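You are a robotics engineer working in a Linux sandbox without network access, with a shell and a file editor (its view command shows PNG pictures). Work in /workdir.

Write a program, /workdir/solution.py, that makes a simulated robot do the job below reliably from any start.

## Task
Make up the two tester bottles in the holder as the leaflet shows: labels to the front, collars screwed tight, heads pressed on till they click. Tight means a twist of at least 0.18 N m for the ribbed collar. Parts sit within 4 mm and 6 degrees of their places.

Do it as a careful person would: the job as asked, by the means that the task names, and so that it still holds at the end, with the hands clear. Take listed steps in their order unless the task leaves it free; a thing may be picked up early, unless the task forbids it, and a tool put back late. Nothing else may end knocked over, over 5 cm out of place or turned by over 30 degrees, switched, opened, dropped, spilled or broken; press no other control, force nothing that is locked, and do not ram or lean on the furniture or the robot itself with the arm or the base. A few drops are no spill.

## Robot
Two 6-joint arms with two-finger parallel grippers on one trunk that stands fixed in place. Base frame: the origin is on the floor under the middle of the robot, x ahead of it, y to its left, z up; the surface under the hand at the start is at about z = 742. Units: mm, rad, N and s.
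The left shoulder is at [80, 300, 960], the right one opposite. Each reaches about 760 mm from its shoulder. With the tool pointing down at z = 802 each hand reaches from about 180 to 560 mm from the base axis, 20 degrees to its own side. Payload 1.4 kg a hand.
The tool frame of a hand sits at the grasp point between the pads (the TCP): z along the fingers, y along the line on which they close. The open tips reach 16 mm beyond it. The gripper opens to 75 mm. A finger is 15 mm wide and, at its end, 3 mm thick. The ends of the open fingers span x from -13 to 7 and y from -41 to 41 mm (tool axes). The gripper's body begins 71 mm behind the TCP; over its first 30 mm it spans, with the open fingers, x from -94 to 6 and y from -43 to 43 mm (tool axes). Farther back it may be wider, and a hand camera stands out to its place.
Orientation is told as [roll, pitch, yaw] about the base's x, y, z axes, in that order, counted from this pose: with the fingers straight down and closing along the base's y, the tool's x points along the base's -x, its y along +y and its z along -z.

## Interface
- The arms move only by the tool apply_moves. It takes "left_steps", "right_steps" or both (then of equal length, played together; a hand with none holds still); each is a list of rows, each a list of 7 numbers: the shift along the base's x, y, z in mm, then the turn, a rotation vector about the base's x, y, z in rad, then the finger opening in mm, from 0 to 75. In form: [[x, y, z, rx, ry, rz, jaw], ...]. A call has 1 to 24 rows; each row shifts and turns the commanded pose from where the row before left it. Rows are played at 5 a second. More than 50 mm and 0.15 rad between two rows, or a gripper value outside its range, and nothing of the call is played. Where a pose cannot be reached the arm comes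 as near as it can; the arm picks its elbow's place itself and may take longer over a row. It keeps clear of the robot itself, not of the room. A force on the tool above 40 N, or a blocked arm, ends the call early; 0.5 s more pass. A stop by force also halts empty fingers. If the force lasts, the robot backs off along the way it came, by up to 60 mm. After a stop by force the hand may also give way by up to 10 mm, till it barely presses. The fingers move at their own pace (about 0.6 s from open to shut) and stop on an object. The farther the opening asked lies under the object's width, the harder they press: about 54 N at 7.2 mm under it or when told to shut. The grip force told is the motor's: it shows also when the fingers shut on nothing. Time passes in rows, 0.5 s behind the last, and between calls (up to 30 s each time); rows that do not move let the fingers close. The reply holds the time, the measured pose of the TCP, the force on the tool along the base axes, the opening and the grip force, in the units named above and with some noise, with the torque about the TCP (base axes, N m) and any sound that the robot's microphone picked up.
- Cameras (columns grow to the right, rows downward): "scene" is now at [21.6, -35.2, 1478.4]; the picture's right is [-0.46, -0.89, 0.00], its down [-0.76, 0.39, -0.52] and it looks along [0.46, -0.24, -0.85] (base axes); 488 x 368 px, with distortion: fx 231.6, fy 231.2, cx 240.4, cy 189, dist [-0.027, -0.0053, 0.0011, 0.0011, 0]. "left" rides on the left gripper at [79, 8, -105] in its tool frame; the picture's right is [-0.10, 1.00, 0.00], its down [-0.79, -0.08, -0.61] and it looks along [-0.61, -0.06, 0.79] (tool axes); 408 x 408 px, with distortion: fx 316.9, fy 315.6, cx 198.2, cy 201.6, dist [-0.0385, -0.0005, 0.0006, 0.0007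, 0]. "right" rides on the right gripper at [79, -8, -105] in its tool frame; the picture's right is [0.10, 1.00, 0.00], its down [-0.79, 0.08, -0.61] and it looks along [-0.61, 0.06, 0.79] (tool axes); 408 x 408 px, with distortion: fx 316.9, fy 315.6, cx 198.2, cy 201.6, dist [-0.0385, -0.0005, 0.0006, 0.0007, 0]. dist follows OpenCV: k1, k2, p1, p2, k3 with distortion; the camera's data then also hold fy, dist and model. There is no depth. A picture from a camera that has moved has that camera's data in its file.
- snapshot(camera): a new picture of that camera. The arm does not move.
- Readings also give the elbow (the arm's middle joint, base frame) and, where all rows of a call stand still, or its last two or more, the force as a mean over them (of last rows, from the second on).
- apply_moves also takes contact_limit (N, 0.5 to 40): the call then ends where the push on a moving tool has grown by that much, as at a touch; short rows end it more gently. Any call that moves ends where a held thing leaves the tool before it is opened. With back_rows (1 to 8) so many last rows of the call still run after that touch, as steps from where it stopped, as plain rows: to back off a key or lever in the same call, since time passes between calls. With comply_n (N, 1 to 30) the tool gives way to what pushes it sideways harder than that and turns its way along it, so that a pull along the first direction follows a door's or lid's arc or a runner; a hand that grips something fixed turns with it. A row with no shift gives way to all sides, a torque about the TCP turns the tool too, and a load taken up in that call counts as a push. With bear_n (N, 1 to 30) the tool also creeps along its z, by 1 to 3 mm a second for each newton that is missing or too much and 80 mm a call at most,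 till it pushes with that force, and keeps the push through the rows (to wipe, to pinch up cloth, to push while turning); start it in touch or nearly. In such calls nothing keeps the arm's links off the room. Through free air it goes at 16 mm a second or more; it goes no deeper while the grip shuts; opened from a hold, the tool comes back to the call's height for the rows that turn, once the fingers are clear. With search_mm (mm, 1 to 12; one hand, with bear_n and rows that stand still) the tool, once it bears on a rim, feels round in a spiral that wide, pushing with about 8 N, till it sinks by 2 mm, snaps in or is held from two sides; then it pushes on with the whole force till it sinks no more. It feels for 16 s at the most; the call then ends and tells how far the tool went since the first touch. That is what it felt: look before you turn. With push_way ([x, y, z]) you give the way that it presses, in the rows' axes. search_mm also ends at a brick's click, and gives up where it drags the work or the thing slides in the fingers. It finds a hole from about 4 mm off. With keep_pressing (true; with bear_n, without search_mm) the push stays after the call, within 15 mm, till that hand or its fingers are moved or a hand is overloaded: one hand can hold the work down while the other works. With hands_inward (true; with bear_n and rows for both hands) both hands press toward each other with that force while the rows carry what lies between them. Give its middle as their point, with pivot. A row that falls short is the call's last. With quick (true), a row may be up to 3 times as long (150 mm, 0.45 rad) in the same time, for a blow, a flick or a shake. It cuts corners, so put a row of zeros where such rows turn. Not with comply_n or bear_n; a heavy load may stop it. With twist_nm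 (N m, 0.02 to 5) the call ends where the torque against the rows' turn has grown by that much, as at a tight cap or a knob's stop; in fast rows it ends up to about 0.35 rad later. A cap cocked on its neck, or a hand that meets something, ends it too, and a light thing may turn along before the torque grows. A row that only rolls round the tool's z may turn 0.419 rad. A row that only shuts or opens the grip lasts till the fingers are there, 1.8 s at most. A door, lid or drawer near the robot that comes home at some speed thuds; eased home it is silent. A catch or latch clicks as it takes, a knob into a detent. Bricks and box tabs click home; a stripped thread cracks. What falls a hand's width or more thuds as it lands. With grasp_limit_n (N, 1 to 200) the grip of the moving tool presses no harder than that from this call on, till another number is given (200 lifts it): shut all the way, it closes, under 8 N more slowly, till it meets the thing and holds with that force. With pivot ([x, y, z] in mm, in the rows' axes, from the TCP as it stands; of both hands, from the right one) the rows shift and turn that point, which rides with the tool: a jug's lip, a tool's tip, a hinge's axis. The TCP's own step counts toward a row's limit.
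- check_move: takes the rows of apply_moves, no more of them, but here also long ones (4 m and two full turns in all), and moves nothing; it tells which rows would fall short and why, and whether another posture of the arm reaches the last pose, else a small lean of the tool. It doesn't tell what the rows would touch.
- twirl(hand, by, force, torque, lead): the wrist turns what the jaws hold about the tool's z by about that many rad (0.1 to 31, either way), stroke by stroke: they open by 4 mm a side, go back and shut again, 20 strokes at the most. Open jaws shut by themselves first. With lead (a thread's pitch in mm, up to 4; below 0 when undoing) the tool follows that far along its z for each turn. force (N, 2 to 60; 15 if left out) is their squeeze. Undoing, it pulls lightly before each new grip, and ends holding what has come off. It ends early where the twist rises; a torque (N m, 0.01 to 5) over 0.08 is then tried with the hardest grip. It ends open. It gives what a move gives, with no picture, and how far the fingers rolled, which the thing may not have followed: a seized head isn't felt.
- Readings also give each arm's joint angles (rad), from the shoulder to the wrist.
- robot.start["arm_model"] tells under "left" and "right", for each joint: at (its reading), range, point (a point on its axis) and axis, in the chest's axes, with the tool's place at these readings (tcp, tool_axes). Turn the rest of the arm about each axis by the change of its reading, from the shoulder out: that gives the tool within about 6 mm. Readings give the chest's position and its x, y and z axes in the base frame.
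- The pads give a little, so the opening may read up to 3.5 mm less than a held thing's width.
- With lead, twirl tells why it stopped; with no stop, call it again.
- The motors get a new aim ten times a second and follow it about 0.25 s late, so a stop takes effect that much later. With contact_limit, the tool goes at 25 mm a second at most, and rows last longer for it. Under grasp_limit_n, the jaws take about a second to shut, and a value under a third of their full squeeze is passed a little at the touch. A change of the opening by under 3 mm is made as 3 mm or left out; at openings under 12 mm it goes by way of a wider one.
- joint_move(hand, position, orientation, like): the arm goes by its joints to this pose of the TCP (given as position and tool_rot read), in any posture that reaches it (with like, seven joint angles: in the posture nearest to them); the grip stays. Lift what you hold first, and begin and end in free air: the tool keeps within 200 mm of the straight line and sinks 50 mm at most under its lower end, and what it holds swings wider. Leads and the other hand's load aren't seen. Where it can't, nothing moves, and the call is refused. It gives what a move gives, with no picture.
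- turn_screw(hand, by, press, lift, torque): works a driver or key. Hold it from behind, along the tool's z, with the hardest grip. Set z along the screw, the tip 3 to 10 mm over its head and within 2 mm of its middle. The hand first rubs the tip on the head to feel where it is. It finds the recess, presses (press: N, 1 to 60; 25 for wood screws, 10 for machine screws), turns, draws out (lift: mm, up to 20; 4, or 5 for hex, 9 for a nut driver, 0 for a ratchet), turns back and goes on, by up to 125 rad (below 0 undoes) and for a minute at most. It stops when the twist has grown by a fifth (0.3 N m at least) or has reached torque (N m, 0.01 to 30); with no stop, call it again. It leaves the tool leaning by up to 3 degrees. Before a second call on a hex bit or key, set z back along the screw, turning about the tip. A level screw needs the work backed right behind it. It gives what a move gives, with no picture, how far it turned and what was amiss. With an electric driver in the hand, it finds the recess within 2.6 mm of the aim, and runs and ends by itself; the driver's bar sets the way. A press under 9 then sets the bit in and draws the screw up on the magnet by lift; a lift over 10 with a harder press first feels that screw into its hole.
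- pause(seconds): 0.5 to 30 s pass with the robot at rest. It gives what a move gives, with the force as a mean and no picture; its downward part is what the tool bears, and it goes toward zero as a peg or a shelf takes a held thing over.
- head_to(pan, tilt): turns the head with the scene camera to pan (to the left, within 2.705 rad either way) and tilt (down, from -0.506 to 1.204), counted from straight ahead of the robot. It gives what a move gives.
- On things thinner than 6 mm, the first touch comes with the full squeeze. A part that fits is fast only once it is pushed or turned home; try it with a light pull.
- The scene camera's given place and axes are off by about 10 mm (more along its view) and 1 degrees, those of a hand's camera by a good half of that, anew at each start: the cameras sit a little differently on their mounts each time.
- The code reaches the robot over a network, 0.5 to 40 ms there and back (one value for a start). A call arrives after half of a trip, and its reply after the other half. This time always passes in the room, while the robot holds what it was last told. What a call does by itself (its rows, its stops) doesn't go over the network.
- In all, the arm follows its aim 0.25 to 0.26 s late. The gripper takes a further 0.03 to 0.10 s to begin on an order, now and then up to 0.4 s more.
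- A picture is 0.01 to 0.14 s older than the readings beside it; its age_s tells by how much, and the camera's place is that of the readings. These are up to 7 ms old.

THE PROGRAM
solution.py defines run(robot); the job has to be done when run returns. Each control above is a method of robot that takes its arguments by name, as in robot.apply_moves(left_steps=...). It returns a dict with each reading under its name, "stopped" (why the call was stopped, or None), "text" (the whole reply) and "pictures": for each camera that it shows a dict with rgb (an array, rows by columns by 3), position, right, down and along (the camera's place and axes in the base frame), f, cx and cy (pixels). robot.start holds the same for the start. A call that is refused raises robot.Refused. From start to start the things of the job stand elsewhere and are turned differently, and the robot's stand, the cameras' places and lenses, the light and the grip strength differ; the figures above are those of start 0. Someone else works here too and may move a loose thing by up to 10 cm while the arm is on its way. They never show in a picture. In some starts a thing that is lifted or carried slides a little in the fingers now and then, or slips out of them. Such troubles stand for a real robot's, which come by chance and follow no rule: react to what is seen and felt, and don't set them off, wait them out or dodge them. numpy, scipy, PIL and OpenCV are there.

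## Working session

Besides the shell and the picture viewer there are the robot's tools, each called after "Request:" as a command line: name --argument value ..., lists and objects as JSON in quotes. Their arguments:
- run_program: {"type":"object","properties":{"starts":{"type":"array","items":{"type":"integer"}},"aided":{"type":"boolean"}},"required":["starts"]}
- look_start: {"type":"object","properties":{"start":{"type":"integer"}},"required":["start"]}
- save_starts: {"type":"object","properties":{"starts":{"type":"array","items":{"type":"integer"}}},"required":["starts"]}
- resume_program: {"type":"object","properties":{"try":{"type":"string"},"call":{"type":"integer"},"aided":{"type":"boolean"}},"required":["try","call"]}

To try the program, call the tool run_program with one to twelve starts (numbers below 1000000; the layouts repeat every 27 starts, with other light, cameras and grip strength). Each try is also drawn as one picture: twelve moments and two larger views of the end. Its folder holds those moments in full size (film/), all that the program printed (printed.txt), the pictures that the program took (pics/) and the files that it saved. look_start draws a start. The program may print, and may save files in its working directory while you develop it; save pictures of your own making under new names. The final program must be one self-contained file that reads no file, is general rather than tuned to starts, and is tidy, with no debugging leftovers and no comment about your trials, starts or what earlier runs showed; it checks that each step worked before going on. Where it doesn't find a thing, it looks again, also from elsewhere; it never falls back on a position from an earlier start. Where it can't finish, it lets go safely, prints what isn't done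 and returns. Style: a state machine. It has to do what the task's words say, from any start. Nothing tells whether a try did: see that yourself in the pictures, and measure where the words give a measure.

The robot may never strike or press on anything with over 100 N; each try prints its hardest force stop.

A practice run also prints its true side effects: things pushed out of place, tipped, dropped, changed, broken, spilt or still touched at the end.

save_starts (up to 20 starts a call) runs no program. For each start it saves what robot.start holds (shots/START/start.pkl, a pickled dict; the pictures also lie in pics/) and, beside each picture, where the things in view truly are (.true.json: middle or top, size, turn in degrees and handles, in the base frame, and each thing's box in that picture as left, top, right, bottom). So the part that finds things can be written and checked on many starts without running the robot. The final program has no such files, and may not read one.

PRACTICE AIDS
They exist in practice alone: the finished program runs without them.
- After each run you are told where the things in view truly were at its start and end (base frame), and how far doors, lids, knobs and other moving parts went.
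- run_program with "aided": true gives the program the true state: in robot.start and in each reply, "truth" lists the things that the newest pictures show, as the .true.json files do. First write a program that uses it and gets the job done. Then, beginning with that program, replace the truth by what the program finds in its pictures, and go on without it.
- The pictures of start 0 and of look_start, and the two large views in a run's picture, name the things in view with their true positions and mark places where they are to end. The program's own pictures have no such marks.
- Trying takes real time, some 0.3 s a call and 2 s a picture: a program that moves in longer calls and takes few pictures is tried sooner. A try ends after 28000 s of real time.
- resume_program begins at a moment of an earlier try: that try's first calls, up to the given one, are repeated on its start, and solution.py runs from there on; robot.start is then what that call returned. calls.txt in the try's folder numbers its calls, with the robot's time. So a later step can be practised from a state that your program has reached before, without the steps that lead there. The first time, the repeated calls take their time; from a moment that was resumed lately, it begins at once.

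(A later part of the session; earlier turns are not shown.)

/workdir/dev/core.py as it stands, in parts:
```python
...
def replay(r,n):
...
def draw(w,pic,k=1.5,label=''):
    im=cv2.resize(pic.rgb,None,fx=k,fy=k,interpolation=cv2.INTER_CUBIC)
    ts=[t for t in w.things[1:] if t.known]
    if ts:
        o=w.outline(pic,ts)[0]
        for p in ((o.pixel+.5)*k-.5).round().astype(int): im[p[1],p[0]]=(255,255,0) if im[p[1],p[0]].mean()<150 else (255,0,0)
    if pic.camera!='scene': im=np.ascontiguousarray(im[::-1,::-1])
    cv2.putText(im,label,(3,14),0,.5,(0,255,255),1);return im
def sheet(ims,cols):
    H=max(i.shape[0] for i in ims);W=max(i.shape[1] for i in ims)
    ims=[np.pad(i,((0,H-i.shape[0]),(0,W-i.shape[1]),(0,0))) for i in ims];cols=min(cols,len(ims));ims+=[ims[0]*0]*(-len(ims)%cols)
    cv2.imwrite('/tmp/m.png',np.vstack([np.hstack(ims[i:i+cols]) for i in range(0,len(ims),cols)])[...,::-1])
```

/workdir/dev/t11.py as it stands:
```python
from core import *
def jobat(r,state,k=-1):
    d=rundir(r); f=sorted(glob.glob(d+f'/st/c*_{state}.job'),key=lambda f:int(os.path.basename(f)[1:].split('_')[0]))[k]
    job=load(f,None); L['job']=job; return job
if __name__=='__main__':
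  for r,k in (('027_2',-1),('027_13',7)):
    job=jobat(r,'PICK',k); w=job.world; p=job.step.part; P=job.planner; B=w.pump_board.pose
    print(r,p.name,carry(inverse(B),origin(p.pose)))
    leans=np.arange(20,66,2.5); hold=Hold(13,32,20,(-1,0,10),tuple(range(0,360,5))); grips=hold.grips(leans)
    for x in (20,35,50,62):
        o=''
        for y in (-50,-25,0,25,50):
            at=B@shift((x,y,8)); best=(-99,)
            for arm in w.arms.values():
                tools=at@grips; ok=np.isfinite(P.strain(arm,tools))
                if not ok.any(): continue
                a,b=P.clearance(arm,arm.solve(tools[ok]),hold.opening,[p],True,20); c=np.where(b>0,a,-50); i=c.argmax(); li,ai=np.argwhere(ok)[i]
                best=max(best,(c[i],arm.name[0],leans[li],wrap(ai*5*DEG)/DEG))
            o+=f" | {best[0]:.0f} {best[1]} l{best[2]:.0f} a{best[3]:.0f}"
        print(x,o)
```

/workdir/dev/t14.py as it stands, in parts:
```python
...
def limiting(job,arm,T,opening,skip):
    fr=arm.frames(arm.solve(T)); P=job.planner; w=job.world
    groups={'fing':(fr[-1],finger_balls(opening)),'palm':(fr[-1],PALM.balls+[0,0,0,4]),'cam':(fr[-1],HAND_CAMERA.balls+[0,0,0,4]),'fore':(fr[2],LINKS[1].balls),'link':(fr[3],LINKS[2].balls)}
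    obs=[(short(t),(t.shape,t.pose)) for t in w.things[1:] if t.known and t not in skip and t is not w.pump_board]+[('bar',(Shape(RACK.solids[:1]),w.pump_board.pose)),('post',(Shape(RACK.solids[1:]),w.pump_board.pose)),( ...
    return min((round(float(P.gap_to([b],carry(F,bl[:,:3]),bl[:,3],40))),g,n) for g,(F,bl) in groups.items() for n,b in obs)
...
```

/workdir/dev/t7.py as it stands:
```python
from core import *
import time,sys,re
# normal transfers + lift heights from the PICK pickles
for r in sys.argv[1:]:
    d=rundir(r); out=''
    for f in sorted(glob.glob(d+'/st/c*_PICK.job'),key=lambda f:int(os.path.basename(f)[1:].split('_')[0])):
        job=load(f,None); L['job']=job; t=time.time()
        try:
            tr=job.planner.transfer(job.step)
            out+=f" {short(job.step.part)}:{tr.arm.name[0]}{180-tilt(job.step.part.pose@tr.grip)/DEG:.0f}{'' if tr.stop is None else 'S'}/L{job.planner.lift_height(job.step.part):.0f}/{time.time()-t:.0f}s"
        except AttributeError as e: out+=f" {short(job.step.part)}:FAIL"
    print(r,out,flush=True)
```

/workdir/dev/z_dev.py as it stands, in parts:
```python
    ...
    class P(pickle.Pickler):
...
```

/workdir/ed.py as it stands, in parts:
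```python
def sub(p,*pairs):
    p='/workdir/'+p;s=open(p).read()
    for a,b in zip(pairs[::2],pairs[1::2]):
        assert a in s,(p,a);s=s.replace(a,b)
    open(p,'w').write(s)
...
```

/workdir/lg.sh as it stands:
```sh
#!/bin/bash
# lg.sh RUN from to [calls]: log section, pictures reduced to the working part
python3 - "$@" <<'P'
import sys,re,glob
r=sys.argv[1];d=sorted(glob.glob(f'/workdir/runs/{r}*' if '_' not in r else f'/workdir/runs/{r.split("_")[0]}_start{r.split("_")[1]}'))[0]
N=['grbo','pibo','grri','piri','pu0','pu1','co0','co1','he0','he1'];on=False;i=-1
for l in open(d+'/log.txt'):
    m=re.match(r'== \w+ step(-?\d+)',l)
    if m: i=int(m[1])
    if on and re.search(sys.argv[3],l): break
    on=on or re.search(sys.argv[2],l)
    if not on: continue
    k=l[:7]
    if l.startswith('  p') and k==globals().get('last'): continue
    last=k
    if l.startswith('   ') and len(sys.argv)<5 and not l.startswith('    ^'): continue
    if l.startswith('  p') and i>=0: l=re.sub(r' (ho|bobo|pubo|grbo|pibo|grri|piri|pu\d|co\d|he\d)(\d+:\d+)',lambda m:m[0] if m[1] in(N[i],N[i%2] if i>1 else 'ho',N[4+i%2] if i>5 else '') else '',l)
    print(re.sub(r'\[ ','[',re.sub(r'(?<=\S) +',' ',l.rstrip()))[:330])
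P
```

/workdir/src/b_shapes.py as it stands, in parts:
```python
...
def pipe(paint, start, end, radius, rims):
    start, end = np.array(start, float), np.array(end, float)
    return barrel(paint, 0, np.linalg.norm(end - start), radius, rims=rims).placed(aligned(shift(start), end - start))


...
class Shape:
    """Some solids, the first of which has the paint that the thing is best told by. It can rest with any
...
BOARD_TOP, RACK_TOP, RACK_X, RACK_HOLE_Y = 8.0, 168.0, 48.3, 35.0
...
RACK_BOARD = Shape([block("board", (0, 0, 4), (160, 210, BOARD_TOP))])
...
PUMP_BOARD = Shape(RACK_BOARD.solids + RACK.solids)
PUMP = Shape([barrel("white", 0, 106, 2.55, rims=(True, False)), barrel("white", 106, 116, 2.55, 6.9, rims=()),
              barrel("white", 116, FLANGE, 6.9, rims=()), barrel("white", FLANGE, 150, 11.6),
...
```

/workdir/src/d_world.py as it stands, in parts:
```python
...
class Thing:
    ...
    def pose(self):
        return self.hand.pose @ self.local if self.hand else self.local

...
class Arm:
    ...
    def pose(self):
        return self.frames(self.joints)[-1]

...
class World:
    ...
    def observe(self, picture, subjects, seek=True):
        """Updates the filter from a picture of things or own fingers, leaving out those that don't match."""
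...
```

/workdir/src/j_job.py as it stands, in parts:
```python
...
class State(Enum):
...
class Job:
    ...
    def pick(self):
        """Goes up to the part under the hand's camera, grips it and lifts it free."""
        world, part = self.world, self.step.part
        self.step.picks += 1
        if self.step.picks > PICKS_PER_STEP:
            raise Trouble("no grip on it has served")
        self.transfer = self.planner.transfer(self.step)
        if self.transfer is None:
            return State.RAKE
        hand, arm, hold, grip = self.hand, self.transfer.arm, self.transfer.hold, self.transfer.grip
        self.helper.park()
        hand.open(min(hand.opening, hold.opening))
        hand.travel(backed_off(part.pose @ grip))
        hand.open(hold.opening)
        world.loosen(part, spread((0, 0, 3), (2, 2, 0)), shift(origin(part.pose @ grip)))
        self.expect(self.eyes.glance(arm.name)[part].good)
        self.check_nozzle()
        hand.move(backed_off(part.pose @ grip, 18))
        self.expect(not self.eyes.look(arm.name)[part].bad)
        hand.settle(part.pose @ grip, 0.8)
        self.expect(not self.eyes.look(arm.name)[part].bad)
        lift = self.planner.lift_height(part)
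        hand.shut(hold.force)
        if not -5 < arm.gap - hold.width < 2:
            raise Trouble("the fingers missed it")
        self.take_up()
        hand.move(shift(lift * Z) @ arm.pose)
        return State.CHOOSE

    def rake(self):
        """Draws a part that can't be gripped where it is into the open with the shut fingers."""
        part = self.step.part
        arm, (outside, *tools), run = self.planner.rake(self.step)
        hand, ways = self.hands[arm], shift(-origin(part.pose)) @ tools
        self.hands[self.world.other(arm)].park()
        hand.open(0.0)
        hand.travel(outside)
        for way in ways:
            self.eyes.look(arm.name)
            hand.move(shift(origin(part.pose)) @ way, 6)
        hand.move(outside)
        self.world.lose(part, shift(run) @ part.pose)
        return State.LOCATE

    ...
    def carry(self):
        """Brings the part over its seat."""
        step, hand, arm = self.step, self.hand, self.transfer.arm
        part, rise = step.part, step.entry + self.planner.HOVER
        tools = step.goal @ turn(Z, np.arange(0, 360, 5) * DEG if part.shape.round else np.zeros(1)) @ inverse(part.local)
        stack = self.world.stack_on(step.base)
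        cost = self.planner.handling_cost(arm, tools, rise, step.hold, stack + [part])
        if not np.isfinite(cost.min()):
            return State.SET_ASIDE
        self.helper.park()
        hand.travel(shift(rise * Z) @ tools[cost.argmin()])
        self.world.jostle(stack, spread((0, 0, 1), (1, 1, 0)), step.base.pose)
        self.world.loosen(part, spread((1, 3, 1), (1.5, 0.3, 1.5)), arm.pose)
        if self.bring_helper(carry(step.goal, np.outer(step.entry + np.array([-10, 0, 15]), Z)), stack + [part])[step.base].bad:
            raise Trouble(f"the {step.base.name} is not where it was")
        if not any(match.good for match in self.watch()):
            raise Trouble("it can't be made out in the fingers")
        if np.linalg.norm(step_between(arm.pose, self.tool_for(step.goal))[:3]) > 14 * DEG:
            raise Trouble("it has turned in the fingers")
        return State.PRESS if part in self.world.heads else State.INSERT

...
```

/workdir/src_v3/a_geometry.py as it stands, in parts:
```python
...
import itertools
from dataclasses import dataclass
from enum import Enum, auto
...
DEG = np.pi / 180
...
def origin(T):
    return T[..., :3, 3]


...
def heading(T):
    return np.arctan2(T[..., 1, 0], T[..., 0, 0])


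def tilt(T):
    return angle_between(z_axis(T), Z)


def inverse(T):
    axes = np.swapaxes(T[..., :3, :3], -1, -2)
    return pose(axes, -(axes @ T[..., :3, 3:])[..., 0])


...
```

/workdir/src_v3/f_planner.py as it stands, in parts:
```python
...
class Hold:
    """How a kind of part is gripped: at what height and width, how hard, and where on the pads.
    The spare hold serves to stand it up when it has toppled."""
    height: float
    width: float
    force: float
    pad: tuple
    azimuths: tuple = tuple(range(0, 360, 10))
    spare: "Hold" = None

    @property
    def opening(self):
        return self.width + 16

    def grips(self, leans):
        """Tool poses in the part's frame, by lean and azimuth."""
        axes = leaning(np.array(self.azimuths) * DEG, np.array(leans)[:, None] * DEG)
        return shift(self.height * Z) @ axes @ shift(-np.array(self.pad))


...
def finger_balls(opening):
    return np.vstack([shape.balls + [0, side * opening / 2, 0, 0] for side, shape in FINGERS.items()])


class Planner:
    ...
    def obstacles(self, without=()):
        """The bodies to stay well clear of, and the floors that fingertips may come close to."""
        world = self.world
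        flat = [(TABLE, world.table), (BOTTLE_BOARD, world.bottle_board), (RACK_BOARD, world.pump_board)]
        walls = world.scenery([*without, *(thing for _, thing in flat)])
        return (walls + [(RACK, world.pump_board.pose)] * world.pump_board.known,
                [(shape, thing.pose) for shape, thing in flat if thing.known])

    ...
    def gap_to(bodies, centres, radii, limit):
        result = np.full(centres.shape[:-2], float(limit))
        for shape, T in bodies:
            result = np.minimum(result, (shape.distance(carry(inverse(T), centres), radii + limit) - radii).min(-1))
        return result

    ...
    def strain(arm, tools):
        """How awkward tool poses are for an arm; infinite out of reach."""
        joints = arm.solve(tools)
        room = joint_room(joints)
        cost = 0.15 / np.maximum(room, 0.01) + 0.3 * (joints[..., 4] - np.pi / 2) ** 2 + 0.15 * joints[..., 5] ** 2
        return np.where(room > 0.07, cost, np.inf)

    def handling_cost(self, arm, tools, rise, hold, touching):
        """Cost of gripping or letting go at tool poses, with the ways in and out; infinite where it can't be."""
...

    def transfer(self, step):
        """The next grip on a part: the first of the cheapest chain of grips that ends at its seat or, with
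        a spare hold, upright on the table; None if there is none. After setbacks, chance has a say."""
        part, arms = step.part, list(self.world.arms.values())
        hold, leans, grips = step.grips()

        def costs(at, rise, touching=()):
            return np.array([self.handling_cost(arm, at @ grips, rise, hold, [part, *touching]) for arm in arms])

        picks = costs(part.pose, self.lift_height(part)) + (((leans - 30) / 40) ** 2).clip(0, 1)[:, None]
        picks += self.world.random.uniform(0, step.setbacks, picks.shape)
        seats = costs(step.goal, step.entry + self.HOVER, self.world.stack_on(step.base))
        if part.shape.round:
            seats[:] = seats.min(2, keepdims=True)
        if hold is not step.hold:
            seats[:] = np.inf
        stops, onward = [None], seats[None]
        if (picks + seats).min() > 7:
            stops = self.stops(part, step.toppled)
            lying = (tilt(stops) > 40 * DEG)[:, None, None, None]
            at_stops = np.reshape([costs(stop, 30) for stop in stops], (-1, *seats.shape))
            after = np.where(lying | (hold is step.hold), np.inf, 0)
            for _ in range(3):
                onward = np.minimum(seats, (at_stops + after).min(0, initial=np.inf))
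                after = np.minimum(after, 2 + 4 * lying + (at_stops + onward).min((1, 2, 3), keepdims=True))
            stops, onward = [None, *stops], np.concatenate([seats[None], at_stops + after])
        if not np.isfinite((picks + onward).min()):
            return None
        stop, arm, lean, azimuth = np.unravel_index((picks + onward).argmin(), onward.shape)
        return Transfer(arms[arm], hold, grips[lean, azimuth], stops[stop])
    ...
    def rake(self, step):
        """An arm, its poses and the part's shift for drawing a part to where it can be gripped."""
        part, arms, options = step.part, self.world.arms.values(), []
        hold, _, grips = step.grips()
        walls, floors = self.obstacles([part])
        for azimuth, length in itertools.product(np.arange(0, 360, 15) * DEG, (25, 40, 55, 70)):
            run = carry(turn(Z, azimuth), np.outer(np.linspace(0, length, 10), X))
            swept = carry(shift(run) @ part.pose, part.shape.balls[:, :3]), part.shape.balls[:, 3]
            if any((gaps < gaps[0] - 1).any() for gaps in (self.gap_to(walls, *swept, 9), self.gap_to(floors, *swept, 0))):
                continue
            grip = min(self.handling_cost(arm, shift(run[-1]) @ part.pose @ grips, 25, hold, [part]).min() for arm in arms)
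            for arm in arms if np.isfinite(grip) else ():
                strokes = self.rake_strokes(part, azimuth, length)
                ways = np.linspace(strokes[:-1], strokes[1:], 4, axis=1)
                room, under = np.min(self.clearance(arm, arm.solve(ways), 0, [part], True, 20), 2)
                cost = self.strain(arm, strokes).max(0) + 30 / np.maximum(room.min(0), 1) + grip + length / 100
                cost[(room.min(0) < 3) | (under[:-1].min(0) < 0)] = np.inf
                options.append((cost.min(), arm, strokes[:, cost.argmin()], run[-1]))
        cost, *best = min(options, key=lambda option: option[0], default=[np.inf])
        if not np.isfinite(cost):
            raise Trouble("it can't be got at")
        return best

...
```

```bash
cd /workdir/dev && cat > t16.py <<'E'
from t14 import *
for k in (8,10):
    job=jobat('029_2','PICK',k); w=job.world; st=job.step; p=st.part; P=job.planner
    print(carry(inverse(w.pump_board.pose),origin(p.pose)),tilt(p.pose)/DEG,heading(p.pose)/DEG)
    hold,leans,grips=st.grips(); arm=w.arms['right']
    print(P.handling_cost(arm,p.pose@grips,25,hold,[p]).round(1))
    for li in range(len(leans)):
        T=p.pose@grips[li,7]; sh=finger_balls(hold.width)
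        print(leans[li],round(180-tilt(T)/DEG),P.strain(arm,T).round(1),limiting(job,arm,T,hold.opening,[p]),P.gap_to(P.obstacles()[1],carry(T,sh[:,:3]),sh[:,3],20).round(1))
E
python3 t16.py; cd ..; ./lg.sh 029_2 'PICK step8 head call471' 'RECOVER' c | cut -c1-190 | tail -7; python3 dev/mont.py 2>&1 | head -3; cat dev/mont.py | head -20
```

```text
[-46.86 -37.7   10.22] 18.875862709346183 167.6736882022736
[[inf inf inf inf inf inf inf inf inf inf]
 [inf inf inf inf inf inf inf inf inf inf]
 [inf inf inf inf inf inf inf inf inf inf]
 [inf inf inf inf inf inf inf inf inf inf]
 [inf inf inf inf inf inf inf inf inf inf]
 [inf inf inf inf inf inf inf inf inf inf]
 [inf inf inf inf inf inf inf inf inf inf]]
0 19 0.3 (-38, 'palm', 'bar') 7.5
10 9 0.2 (-29, 'palm', 'bar') 7.2
20 2 0.2 (-18, 'palm', 'post') 7.0
30 11 0.2 (-11, 'fing', 'post') 6.3
40 21 0.2 (-1, 'fing', 'he1') 5.8
50 31 0.3 (-1, 'fing', 'he1') 5.6
60 41 0.4 (0, 'fing', 'he1') 5.8
[-49.6  -36.22   7.8 ] 0.03681600546165648 166.38471522633623
[[inf inf inf inf inf inf inf inf inf inf]
 [inf inf inf inf inf inf inf inf inf inf]
 [inf inf inf inf inf inf inf inf inf inf]
 [inf inf inf inf inf inf inf inf inf inf]
 [inf inf inf inf inf inf inf inf inf inf]
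 [inf inf inf inf inf inf inf inf inf inf]
 [inf inf inf inf inf inf inf inf inf inf]]
0 0 0.2 (-17, 'palm', 'post') 5.8
10 10 0.2 (-4, 'fing', 'post') 5.1
20 20 0.2 (0, 'fing', 'he1') 4.6
30 30 0.3 (0, 'fing', 'he1') 4.4
40 40 0.5 (0, 'fing', 'he1') 4.5
50 50 0.9 (1, 'fing', 'he1') 4.8
60 60 inf (1, 'fing', 'he1') 5.5
   c475 t673 r n4 d[5.6 -3. -26.6] r[-0.1 -0.1 0.1] j40 -> [351.7 -373.4 782.9] F[0.5 0.8 1.9] M[0.03, 0.04, -0.02] g39.8/0.0
  p196 r he091:88 T[-11.8 -6.5 11. ] T[-10.1 -6.8 11.3]
   c477 t675 r n4 d[3.4 -2.8 -17.6] r[-0.1 -0. -0. ] j40 -> [355.3 -376.1 765.4] F[-0.2 0.1 1.6] M[0.02, 0.05, 0.02] g39.8/0.0
  p197 r he093:84 T[-11.7 -6.5 10.9] T[-10.1 -6.8 11.3]
   c479 t681 r n3 d[0. 0. 0.] r[0. 0. 0.] j0 {'grasp_limit_n': 30} -> [357. -374.7 765.5] F[1.8 0. 1. ] M[-0.07, 0.08, 0.05] g27.2/31.4
      lag [-1.6 -1.5 -0.1] [-3.6 -0.1 0. 4.6 3.5 -2.9]
!! Trouble the fingers missed it
Traceback (most recent call last):
  File "/workdir/dev/mont.py", line 16, in <module>
    mont(sys.argv[3:],'/tmp/m.png',int(sys.argv[1]),float(sys.argv[2]))
import sys,glob
from PIL import Image, ImageDraw
def mont(files,out,cols=4,scale=1):
    ims=[Image.open(f).convert('RGB') for f in files]
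    W=max(i.size[0] for i in ims);H=max(i.size[1] for i in ims)
    W=int(W*scale);H=int(H*scale)
    rows=(len(ims)+cols-1)//cols
    m=Image.new('RGB',(W*min(cols,len(ims)),H*rows))
    for i,(f,im) in enumerate(zip(files,ims)):
        if 'left' in f or 'right' in f: im=im.rotate(180)
        im=im.resize((int(im.size[0]*scale),int(im.size[1]*scale)),Image.BICUBIC)
        ImageDraw.Draw(im).text((3,3),f.split('/')[-1],fill=(255,255,0))
        m.paste(im,((i%cols)*W,(i//cols)*H))
    m.save(out)
if __name__=='__main__':
    mont(sys.argv[3:],'/tmp/m.png',int(sys.argv[1]),float(sys.argv[2]))
```

```bash
cd /workdir/dev && python3 - <<'E'
from core import *
ims=[]
for r,n in (('029_2',190),('029_2',196),('029_2',205)):
    job,pic=replay(r,n); w=job.world; w.observe(pic,[t for t in w.things[1:] if t.known])
    print([carry(inverse(w.pump_board.pose),origin(t.pose)) for t in w.heads])
    ims.append(draw(w,pic,1.5,f'{r} {n}'))
sheet(ims,3)
from t11 import jobat
for r in ('029_0','029_9','029_22','029_6','029_20','029_25'):
    job=jobat(r,'PICK',-3); w=job.world; print([carry(inverse(w.pump_board.pose),origin(t.pose)) for t in w.heads])
E
```

```text
[array([-46.86, -37.67,  10.23]), array([-40.01, -74.43,   7.58])]
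[array([-49.76, -36.2 ,   7.9 ]), array([-39.98, -74.35,   7.61])]
[array([-55.36, -35.42,   7.92]), array([-39.97, -74.36,   7.65])]
[array([-40.04, -24.42,   7.54]), array([-39.93, -74.23,   7.83])]
[array([-39.87, -24.09,   7.43]), array([-40.05, -74.62,   7.53])]
[array([-40.02, -24.34,   7.6 ]), array([-39.86, -75.22,   7.37])]
[array([-39.93, -24.46,   7.65]), array([-39.63, -74.5 ,   7.8 ])]
[array([-39.66, -24.2 ,   7.54]), array([-39.63, -74.44,   7.6 ])]
[array([-39.8 , -24.07,   7.72]), array([-39.42, -73.96,   7.34])]
```

View /tmp/m.png

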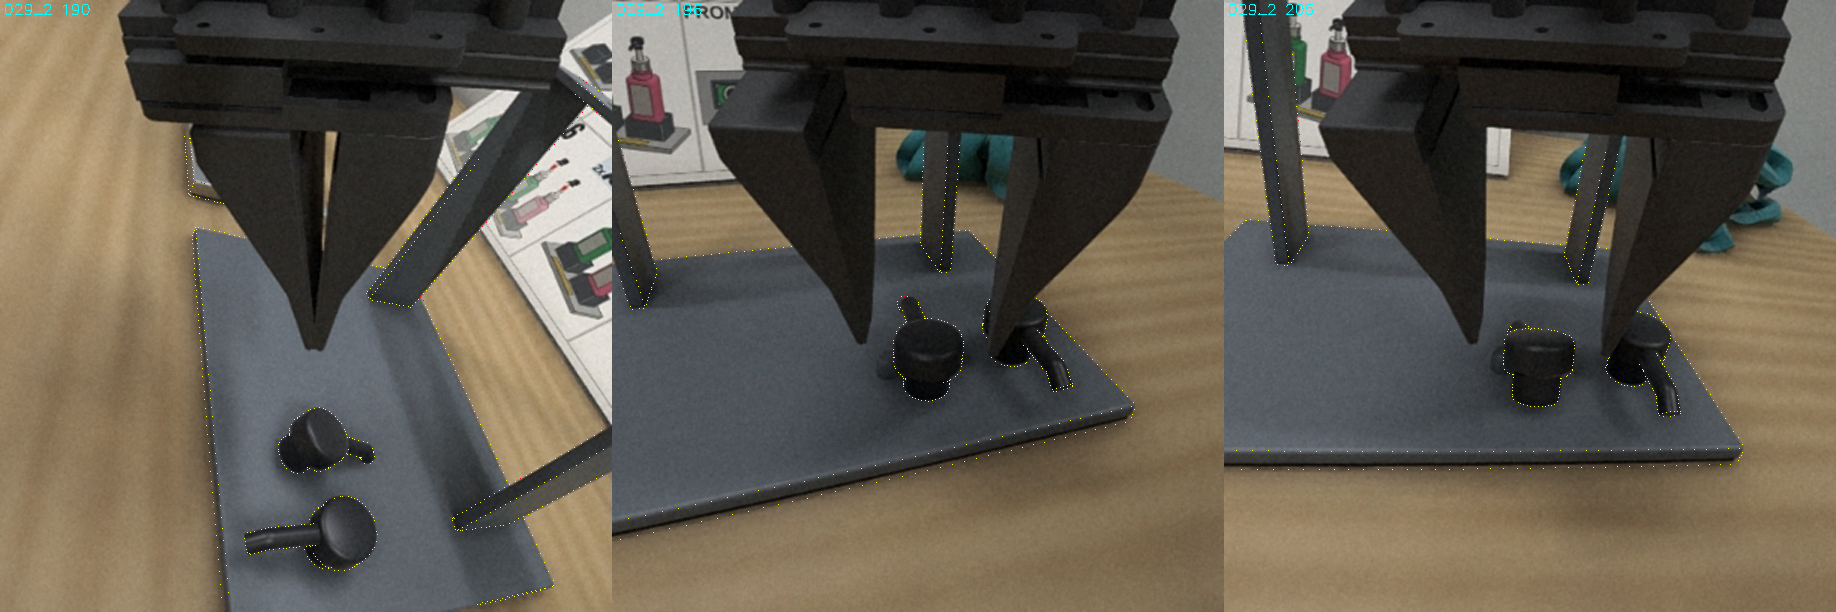

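```bash
cd /workdir && head -22 src/a_geometry.py && python3 - <<'E'
from ed import *
sub('src/a_geometry.py','from dataclasses import dataclass','from dataclasses import dataclass, replace')
sub('src/b_shapes.py','''PUMP = Shape(''','''PEGS = Shape([pipe("board", (-39.9, y, 0), (-39.9, y, BOARD_TOP + 9), 4, ()) for y in (-24.3, -74.5)])
PUMP = Shape(''')
sub('src/f_planner.py','''    spare: "Hold" = None

    @property
    def opening(self):
        return self.width + 16
''','''    spare: "Hold" = None
    slack: float = 16.0

    @property
    def opening(self):
        return self.width + self.slack
''','(RACK_BOARD, world.pump_board)]','(RACK_BOARD, world.pump_board), (PEGS, world.pump_board)]',
'''    def transfer(self, step):''','''    def transfer(self, step, slack=Hold.slack):''',
'''        hold, leans, grips = step.grips()

        def costs''','''        hold, leans, grips = step.grips()
        hold, spare = replace(hold, slack=slack), hold is not step.hold

        def costs''','''        if hold is not step.hold:
''','''        if spare:
''','lying | (hold is step.hold)','lying | (not spare)',
'''            if any((gaps < gaps[0] - 1).any() for''','''            if any((gaps < max(gaps[0], -3) - 1).any() for''')
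sub('src/j_job.py','self.planner.transfer(self.step)\n','self.planner.transfer(self.step) or self.planner.transfer(self.step, slack=8)\n',
'tools, rise, step.hold, stack','tools, rise, self.transfer.hold, stack')
E
cd dev; sed -i 's/tr=job.planner.transfer(job.step)/tr=job.planner.transfer(job.step) or job.planner.transfer(job.step,8)/; s/}\/L{job.planner.lift_height(job.step.part):.0f}\/{time.time()-t:.0f}s/}{"N"*(tr.hold.slack<9)}/; s/"N"/chr(78)/' t7.py; timeout 560 python3 t7.py 029_{0,2,1,4,6,9,11,19,20,22,25,26} 025_{5,7,8,10,12,15,16,17,18,23} 027_{3,21,24}
```

```text
"""Makes up the two tester bottles: bottles, neck rings, pumps, collars, heads.

The arms' readings are some millimetres and degrees off, so one Kalman filter (World) holds the
errors of both arms and all cameras together with the pose of every thing. Each picture updates
it by matching the edges of the things' known shapes. Planner finds grips and free paths in that
world, and Job is the state machine that works through the leaflet and checks every step.
Units: mm, rad, N. Poses are 4 x 4 matrices, twists are (turn, shift).
"""
import collections
import contextlib
import functools
import itertools
from dataclasses import dataclass
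from enum import Enum, auto

import cv2
import numpy as np
from scipy.sparse.csgraph import dijkstra
from scipy.spatial import ConvexHull
from scipy.spatial.transform import Rotation

# ------------------------------------------------------------------------------------ geometry
029_0  grbo:r40 grbo:r40 grbo:l30S grbo:r30 pibo:r40 grri:r45 piri:r45 piri:r20 pu0:r50 pu1:r50 co0:r40 co1:r40 he0:r30 he0:r30
029_2  grbo:l40 pibo:l50 grri:l30 piri:r30 pu0:r50 pu1:r50 co0:r40 co1:r30 he0:FAIL he0:r30SN he0:r30SN he0:r21S he0:l30 he1:r30
029_1  grbo:l40 pibo:l40 grri:l49 piri:l30 pu0:r50 pu1:r50 co0:r33 co1:l51 he0:l50 he1:r40
029_4  grbo:l30 pibo:l40 grri:l30 piri:l20 pu0:r60 pu1:r50 co0:r50 co1:l40 he0:l50 he1:r40
029_6  grbo:l40 pibo:l50 grri:l51 piri:l40 pu0:r50 pu1:r50 co0:l50 co1:r40 he0:r40 he1:r40
029_9  grbo:l30 pibo:l40 grri:l30 grri:l30 piri:l40 pu0:r60 pu1:r50 co0:l40 co1:l40 he0:r50 he1:r40
029_11  grbo:l30 grbo:l30 pibo:l40 grri:l30 piri:r30 pu0:r50 pu1:r50 co0:r40 co1:r30 he0:r40 he1:r40S he1:r30
029_19  grbo:l40 pibo:l40 grri:l40 piri:l40 pu0:r60 pu1:r60 co0:r40 co1:r40 he0:r50 he1:r30S he1:l40
029_20  grbo:l40 pibo:l40 grri:l20 piri:r40 pu0:r50 pu1:r50 co0:l40 co1:l50 he0:r30 he1:r40
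029_22  grbo:r50 pibo:l40S pibo:r30 grri:r49 piri:r41 pu0:r50 pu1:r50 co0:r35 co1:r40 he0:r30 he1:r40
029_25  grbo:l40 pibo:l40 grri:l30 piri:l40 pu0:r60 pu1:r60 co0:r50 co1:r40 he0:r50 he1:r40
029_26  grbo:l40 pibo:l50 grri:l46 piri:r30 pu0:r50 pu1:r50 co0:r30 co1:r40 he0:r20S he0:l40 he0:l40 he1:r30
025_5  grbo:r40 pibo:r50 grri:l40 piri:r48 pu0:r50 pu1:r50 co0:r40 co0:r40 co1:r41 he0:r30 he1:r30
025_7  grbo:r40 pibo:r50 grri:r44 piri:r30 pu0:r50 pu1:r40 co0:r30 co1:r40 he0:r40 he1:r30
025_8  grbo:l40 pibo:l50 grri:r45 piri:r50 pu0:r50 pu1:r50 co0:r40 co1:r40 he0:r30 he1:r30
025_10  grbo:l30 pibo:l30 grri:l20 piri:l20 pu0:l60 pu1:r60 co0:l40 co1:l40 he0:l50 he1:l40
025_12  grbo:l30 pibo:l30 grri:l27 piri:l20 pu0:r60 pu1:r60 co0:l40 co1:l40 he0:l50 he1:r40
025_15  grbo:l50 pibo:l60 grri:l40 piri:r50 pu0:r50 pu1:r50 co0:r41 co1:r40 he0:r30 he1:r40
025_16  grbo:l40 pibo:l40 grri:l46 piri:r30 pu0:r50 pu1:r50 co0:l50 co1:r40 he0:r30 he1:r40
025_17  grbo:l40 pibo:l50 grri:l40 piri:r43 pu0:r50 pu1:r50 co0:r40 co1:r40 he0:r40 he1:r30
025_18  grbo:l40 pibo:l40 grri:l30 piri:l40 pu0:r60 pu1:r60 co0:r27 co1:r40 he0:r50 he1:r40
025_23  grbo:l30 pibo:l30 grri:l11 piri:l20 pu0:r60 pu1:r50 co0:l40 co1:l40 he0:l50 he1:r40
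027_3  grbo:l40 pibo:l40 grri:l30 piri:r30 pu0:r50 pu1:r50 co0:r40 co1:r30 he0:r30 he1:r40
027_21  grbo:l30 pibo:l30 grri:l20 piri:l20 piri:l30 pu0:r60 pu1:r50 co0:l40 co1:l40 he0:l50 he1:r40
027_24  grbo:l40 pibo:l50 grri:l30 grri:l30 piri:r40 pu0:r60 pu1:r50 co0:l50 co1:r40 he0:r40 he1:r40
```

```bash
cd /workdir/dev && cat > t16.py <<'E'
from t14 import *
job=jobat('029_2','PICK',8); w=job.world; st=job.step; p=st.part; P=job.planner
arm=w.arms['right']
for pad in (6,9.5):
  hold=replace(st.hold,slack=8,pad=(-1,0,pad),azimuths=(130,145,160,180,200,215,230)); leans=np.array([40,50,60]); grips=hold.grips(leans)
  for li in range(len(leans)):
    o=[]
    for ai in range(7):
        T=p.pose@grips[li,ai]; sh=finger_balls(hold.width); op=finger_balls(hold.opening)
        o.append(f"{P.strain(arm,T):.1f} {limiting(job,arm,T,hold.opening,[p])[::2]} {min(P.gap_to(P.obstacles()[1],carry(T,b[:,:3]),b[:,3],20) for b in (sh,op)):.1f}")
    print(pad,leans[li],' | '.join(o))
st.part=w.heads[1]; print([bool(P.transfer(st,s)) for s in (16,8)])
E
python3 t16.py
```

```text
6 40 0.4 (-11, 'bar') 0.6 | 0.3 (2, 'he1') -1.9 | 0.2 (1, 'he1') -4.4 | 0.2 (1, 'he1') -2.8 | 0.2 (0, 'he1') 0.2 | 0.3 (-6, 'post') 1.4 | 0.4 (-6, 'bar') 2.1
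6 50 0.5 (-10, 'bar') -0.1 | 0.4 (2, 'he1') -1.9 | 0.3 (1, 'he1') -2.9 | 0.3 (2, 'he1') -3.4 | 0.3 (0, 'he1') 0.1 | 0.4 (-1, 'he1') 2.1 | 0.5 (0, 'he1') 2.1
6 60 0.6 (5, 'he1') -0.1 | 0.5 (3, 'he1') -0.8 | 0.4 (1, 'he1') -1.8 | 0.4 (2, 'he1') -3.2 | 0.4 (0, 'he1') -1.4 | 0.5 (-2, 'he1') 2.0 | 0.6 (-3, 'he1') 2.4
9.5 40 0.4 (-8, 'bar') 0.1 | 0.3 (5, 'he1') -2.4 | 0.2 (2, 'he1') -1.9 | 0.2 (2, 'he1') 0.1 | 0.2 (0, 'he1') 2.8 | 0.3 (-5, 'post') 4.6 | 0.4 (-4, 'bar') 5.2
9.5 50 0.5 (-9, 'bar') -0.2 | 0.4 (5, 'he1') -1.4 | 0.3 (3, 'he1') -2.3 | 0.3 (2, 'he1') -0.4 | 0.3 (1, 'he1') 1.8 | 0.4 (-1, 'he1') 4.9 | 0.5 (0, 'he1') 4.8
9.5 60 0.6 (8, 'he1') 0.3 | 0.5 (4, 'he1') -0.5 | 0.5 (2, 'he1') -2.0 | 0.5 (2, 'he1') -0.7 | 0.4 (0, 'he1') 0.9 | 0.5 (-2, 'he1') 3.9 | 0.6 (-3, 'he1') 4.7
[False, True]
```

```bash
cd /workdir && python3 - <<'E'
from ed import *
sub('src/j_job.py','''        world, part = self.world, self.step.part
        self.step.picks += 1''','''        self.step.picks += 1''',
'''        self.transfer = self.planner.transfer(self.step) or self.planner.transfer(self.step, slack=8)
        if self.transfer is None:
            return State.RAKE
''','''        if not self.plan_transfer():
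            return State.RAKE
        world, part = self.world, self.step.part
''','''    def rake(self):''','''    def plan_transfer(self):
        """Finds a grip, with a narrow opening if need be. Of two parts that are alike, the other may go first."""
        step = self.step
        alike = [each for each in self.steps if each.part.shape is step.part.shape and each.part.known and not each.placed]
        for slack, each in itertools.product((16, 8), alike):
            self.transfer = self.planner.transfer(replace(step, part=each.part), slack)
            if self.transfer:
                step.part, each.part = each.part, step.part
                return True
        return False

    def rake(self):''')
sub('src/f_planner.py','slack=Hold.slack','slack')
sub('dev/t7.py','transfer(job.step)','transfer(job.step,16)')
E
./mk.sh && python3 -m pyflakes solution.py 2>/dev/null | head
```

```text
(no output)
```

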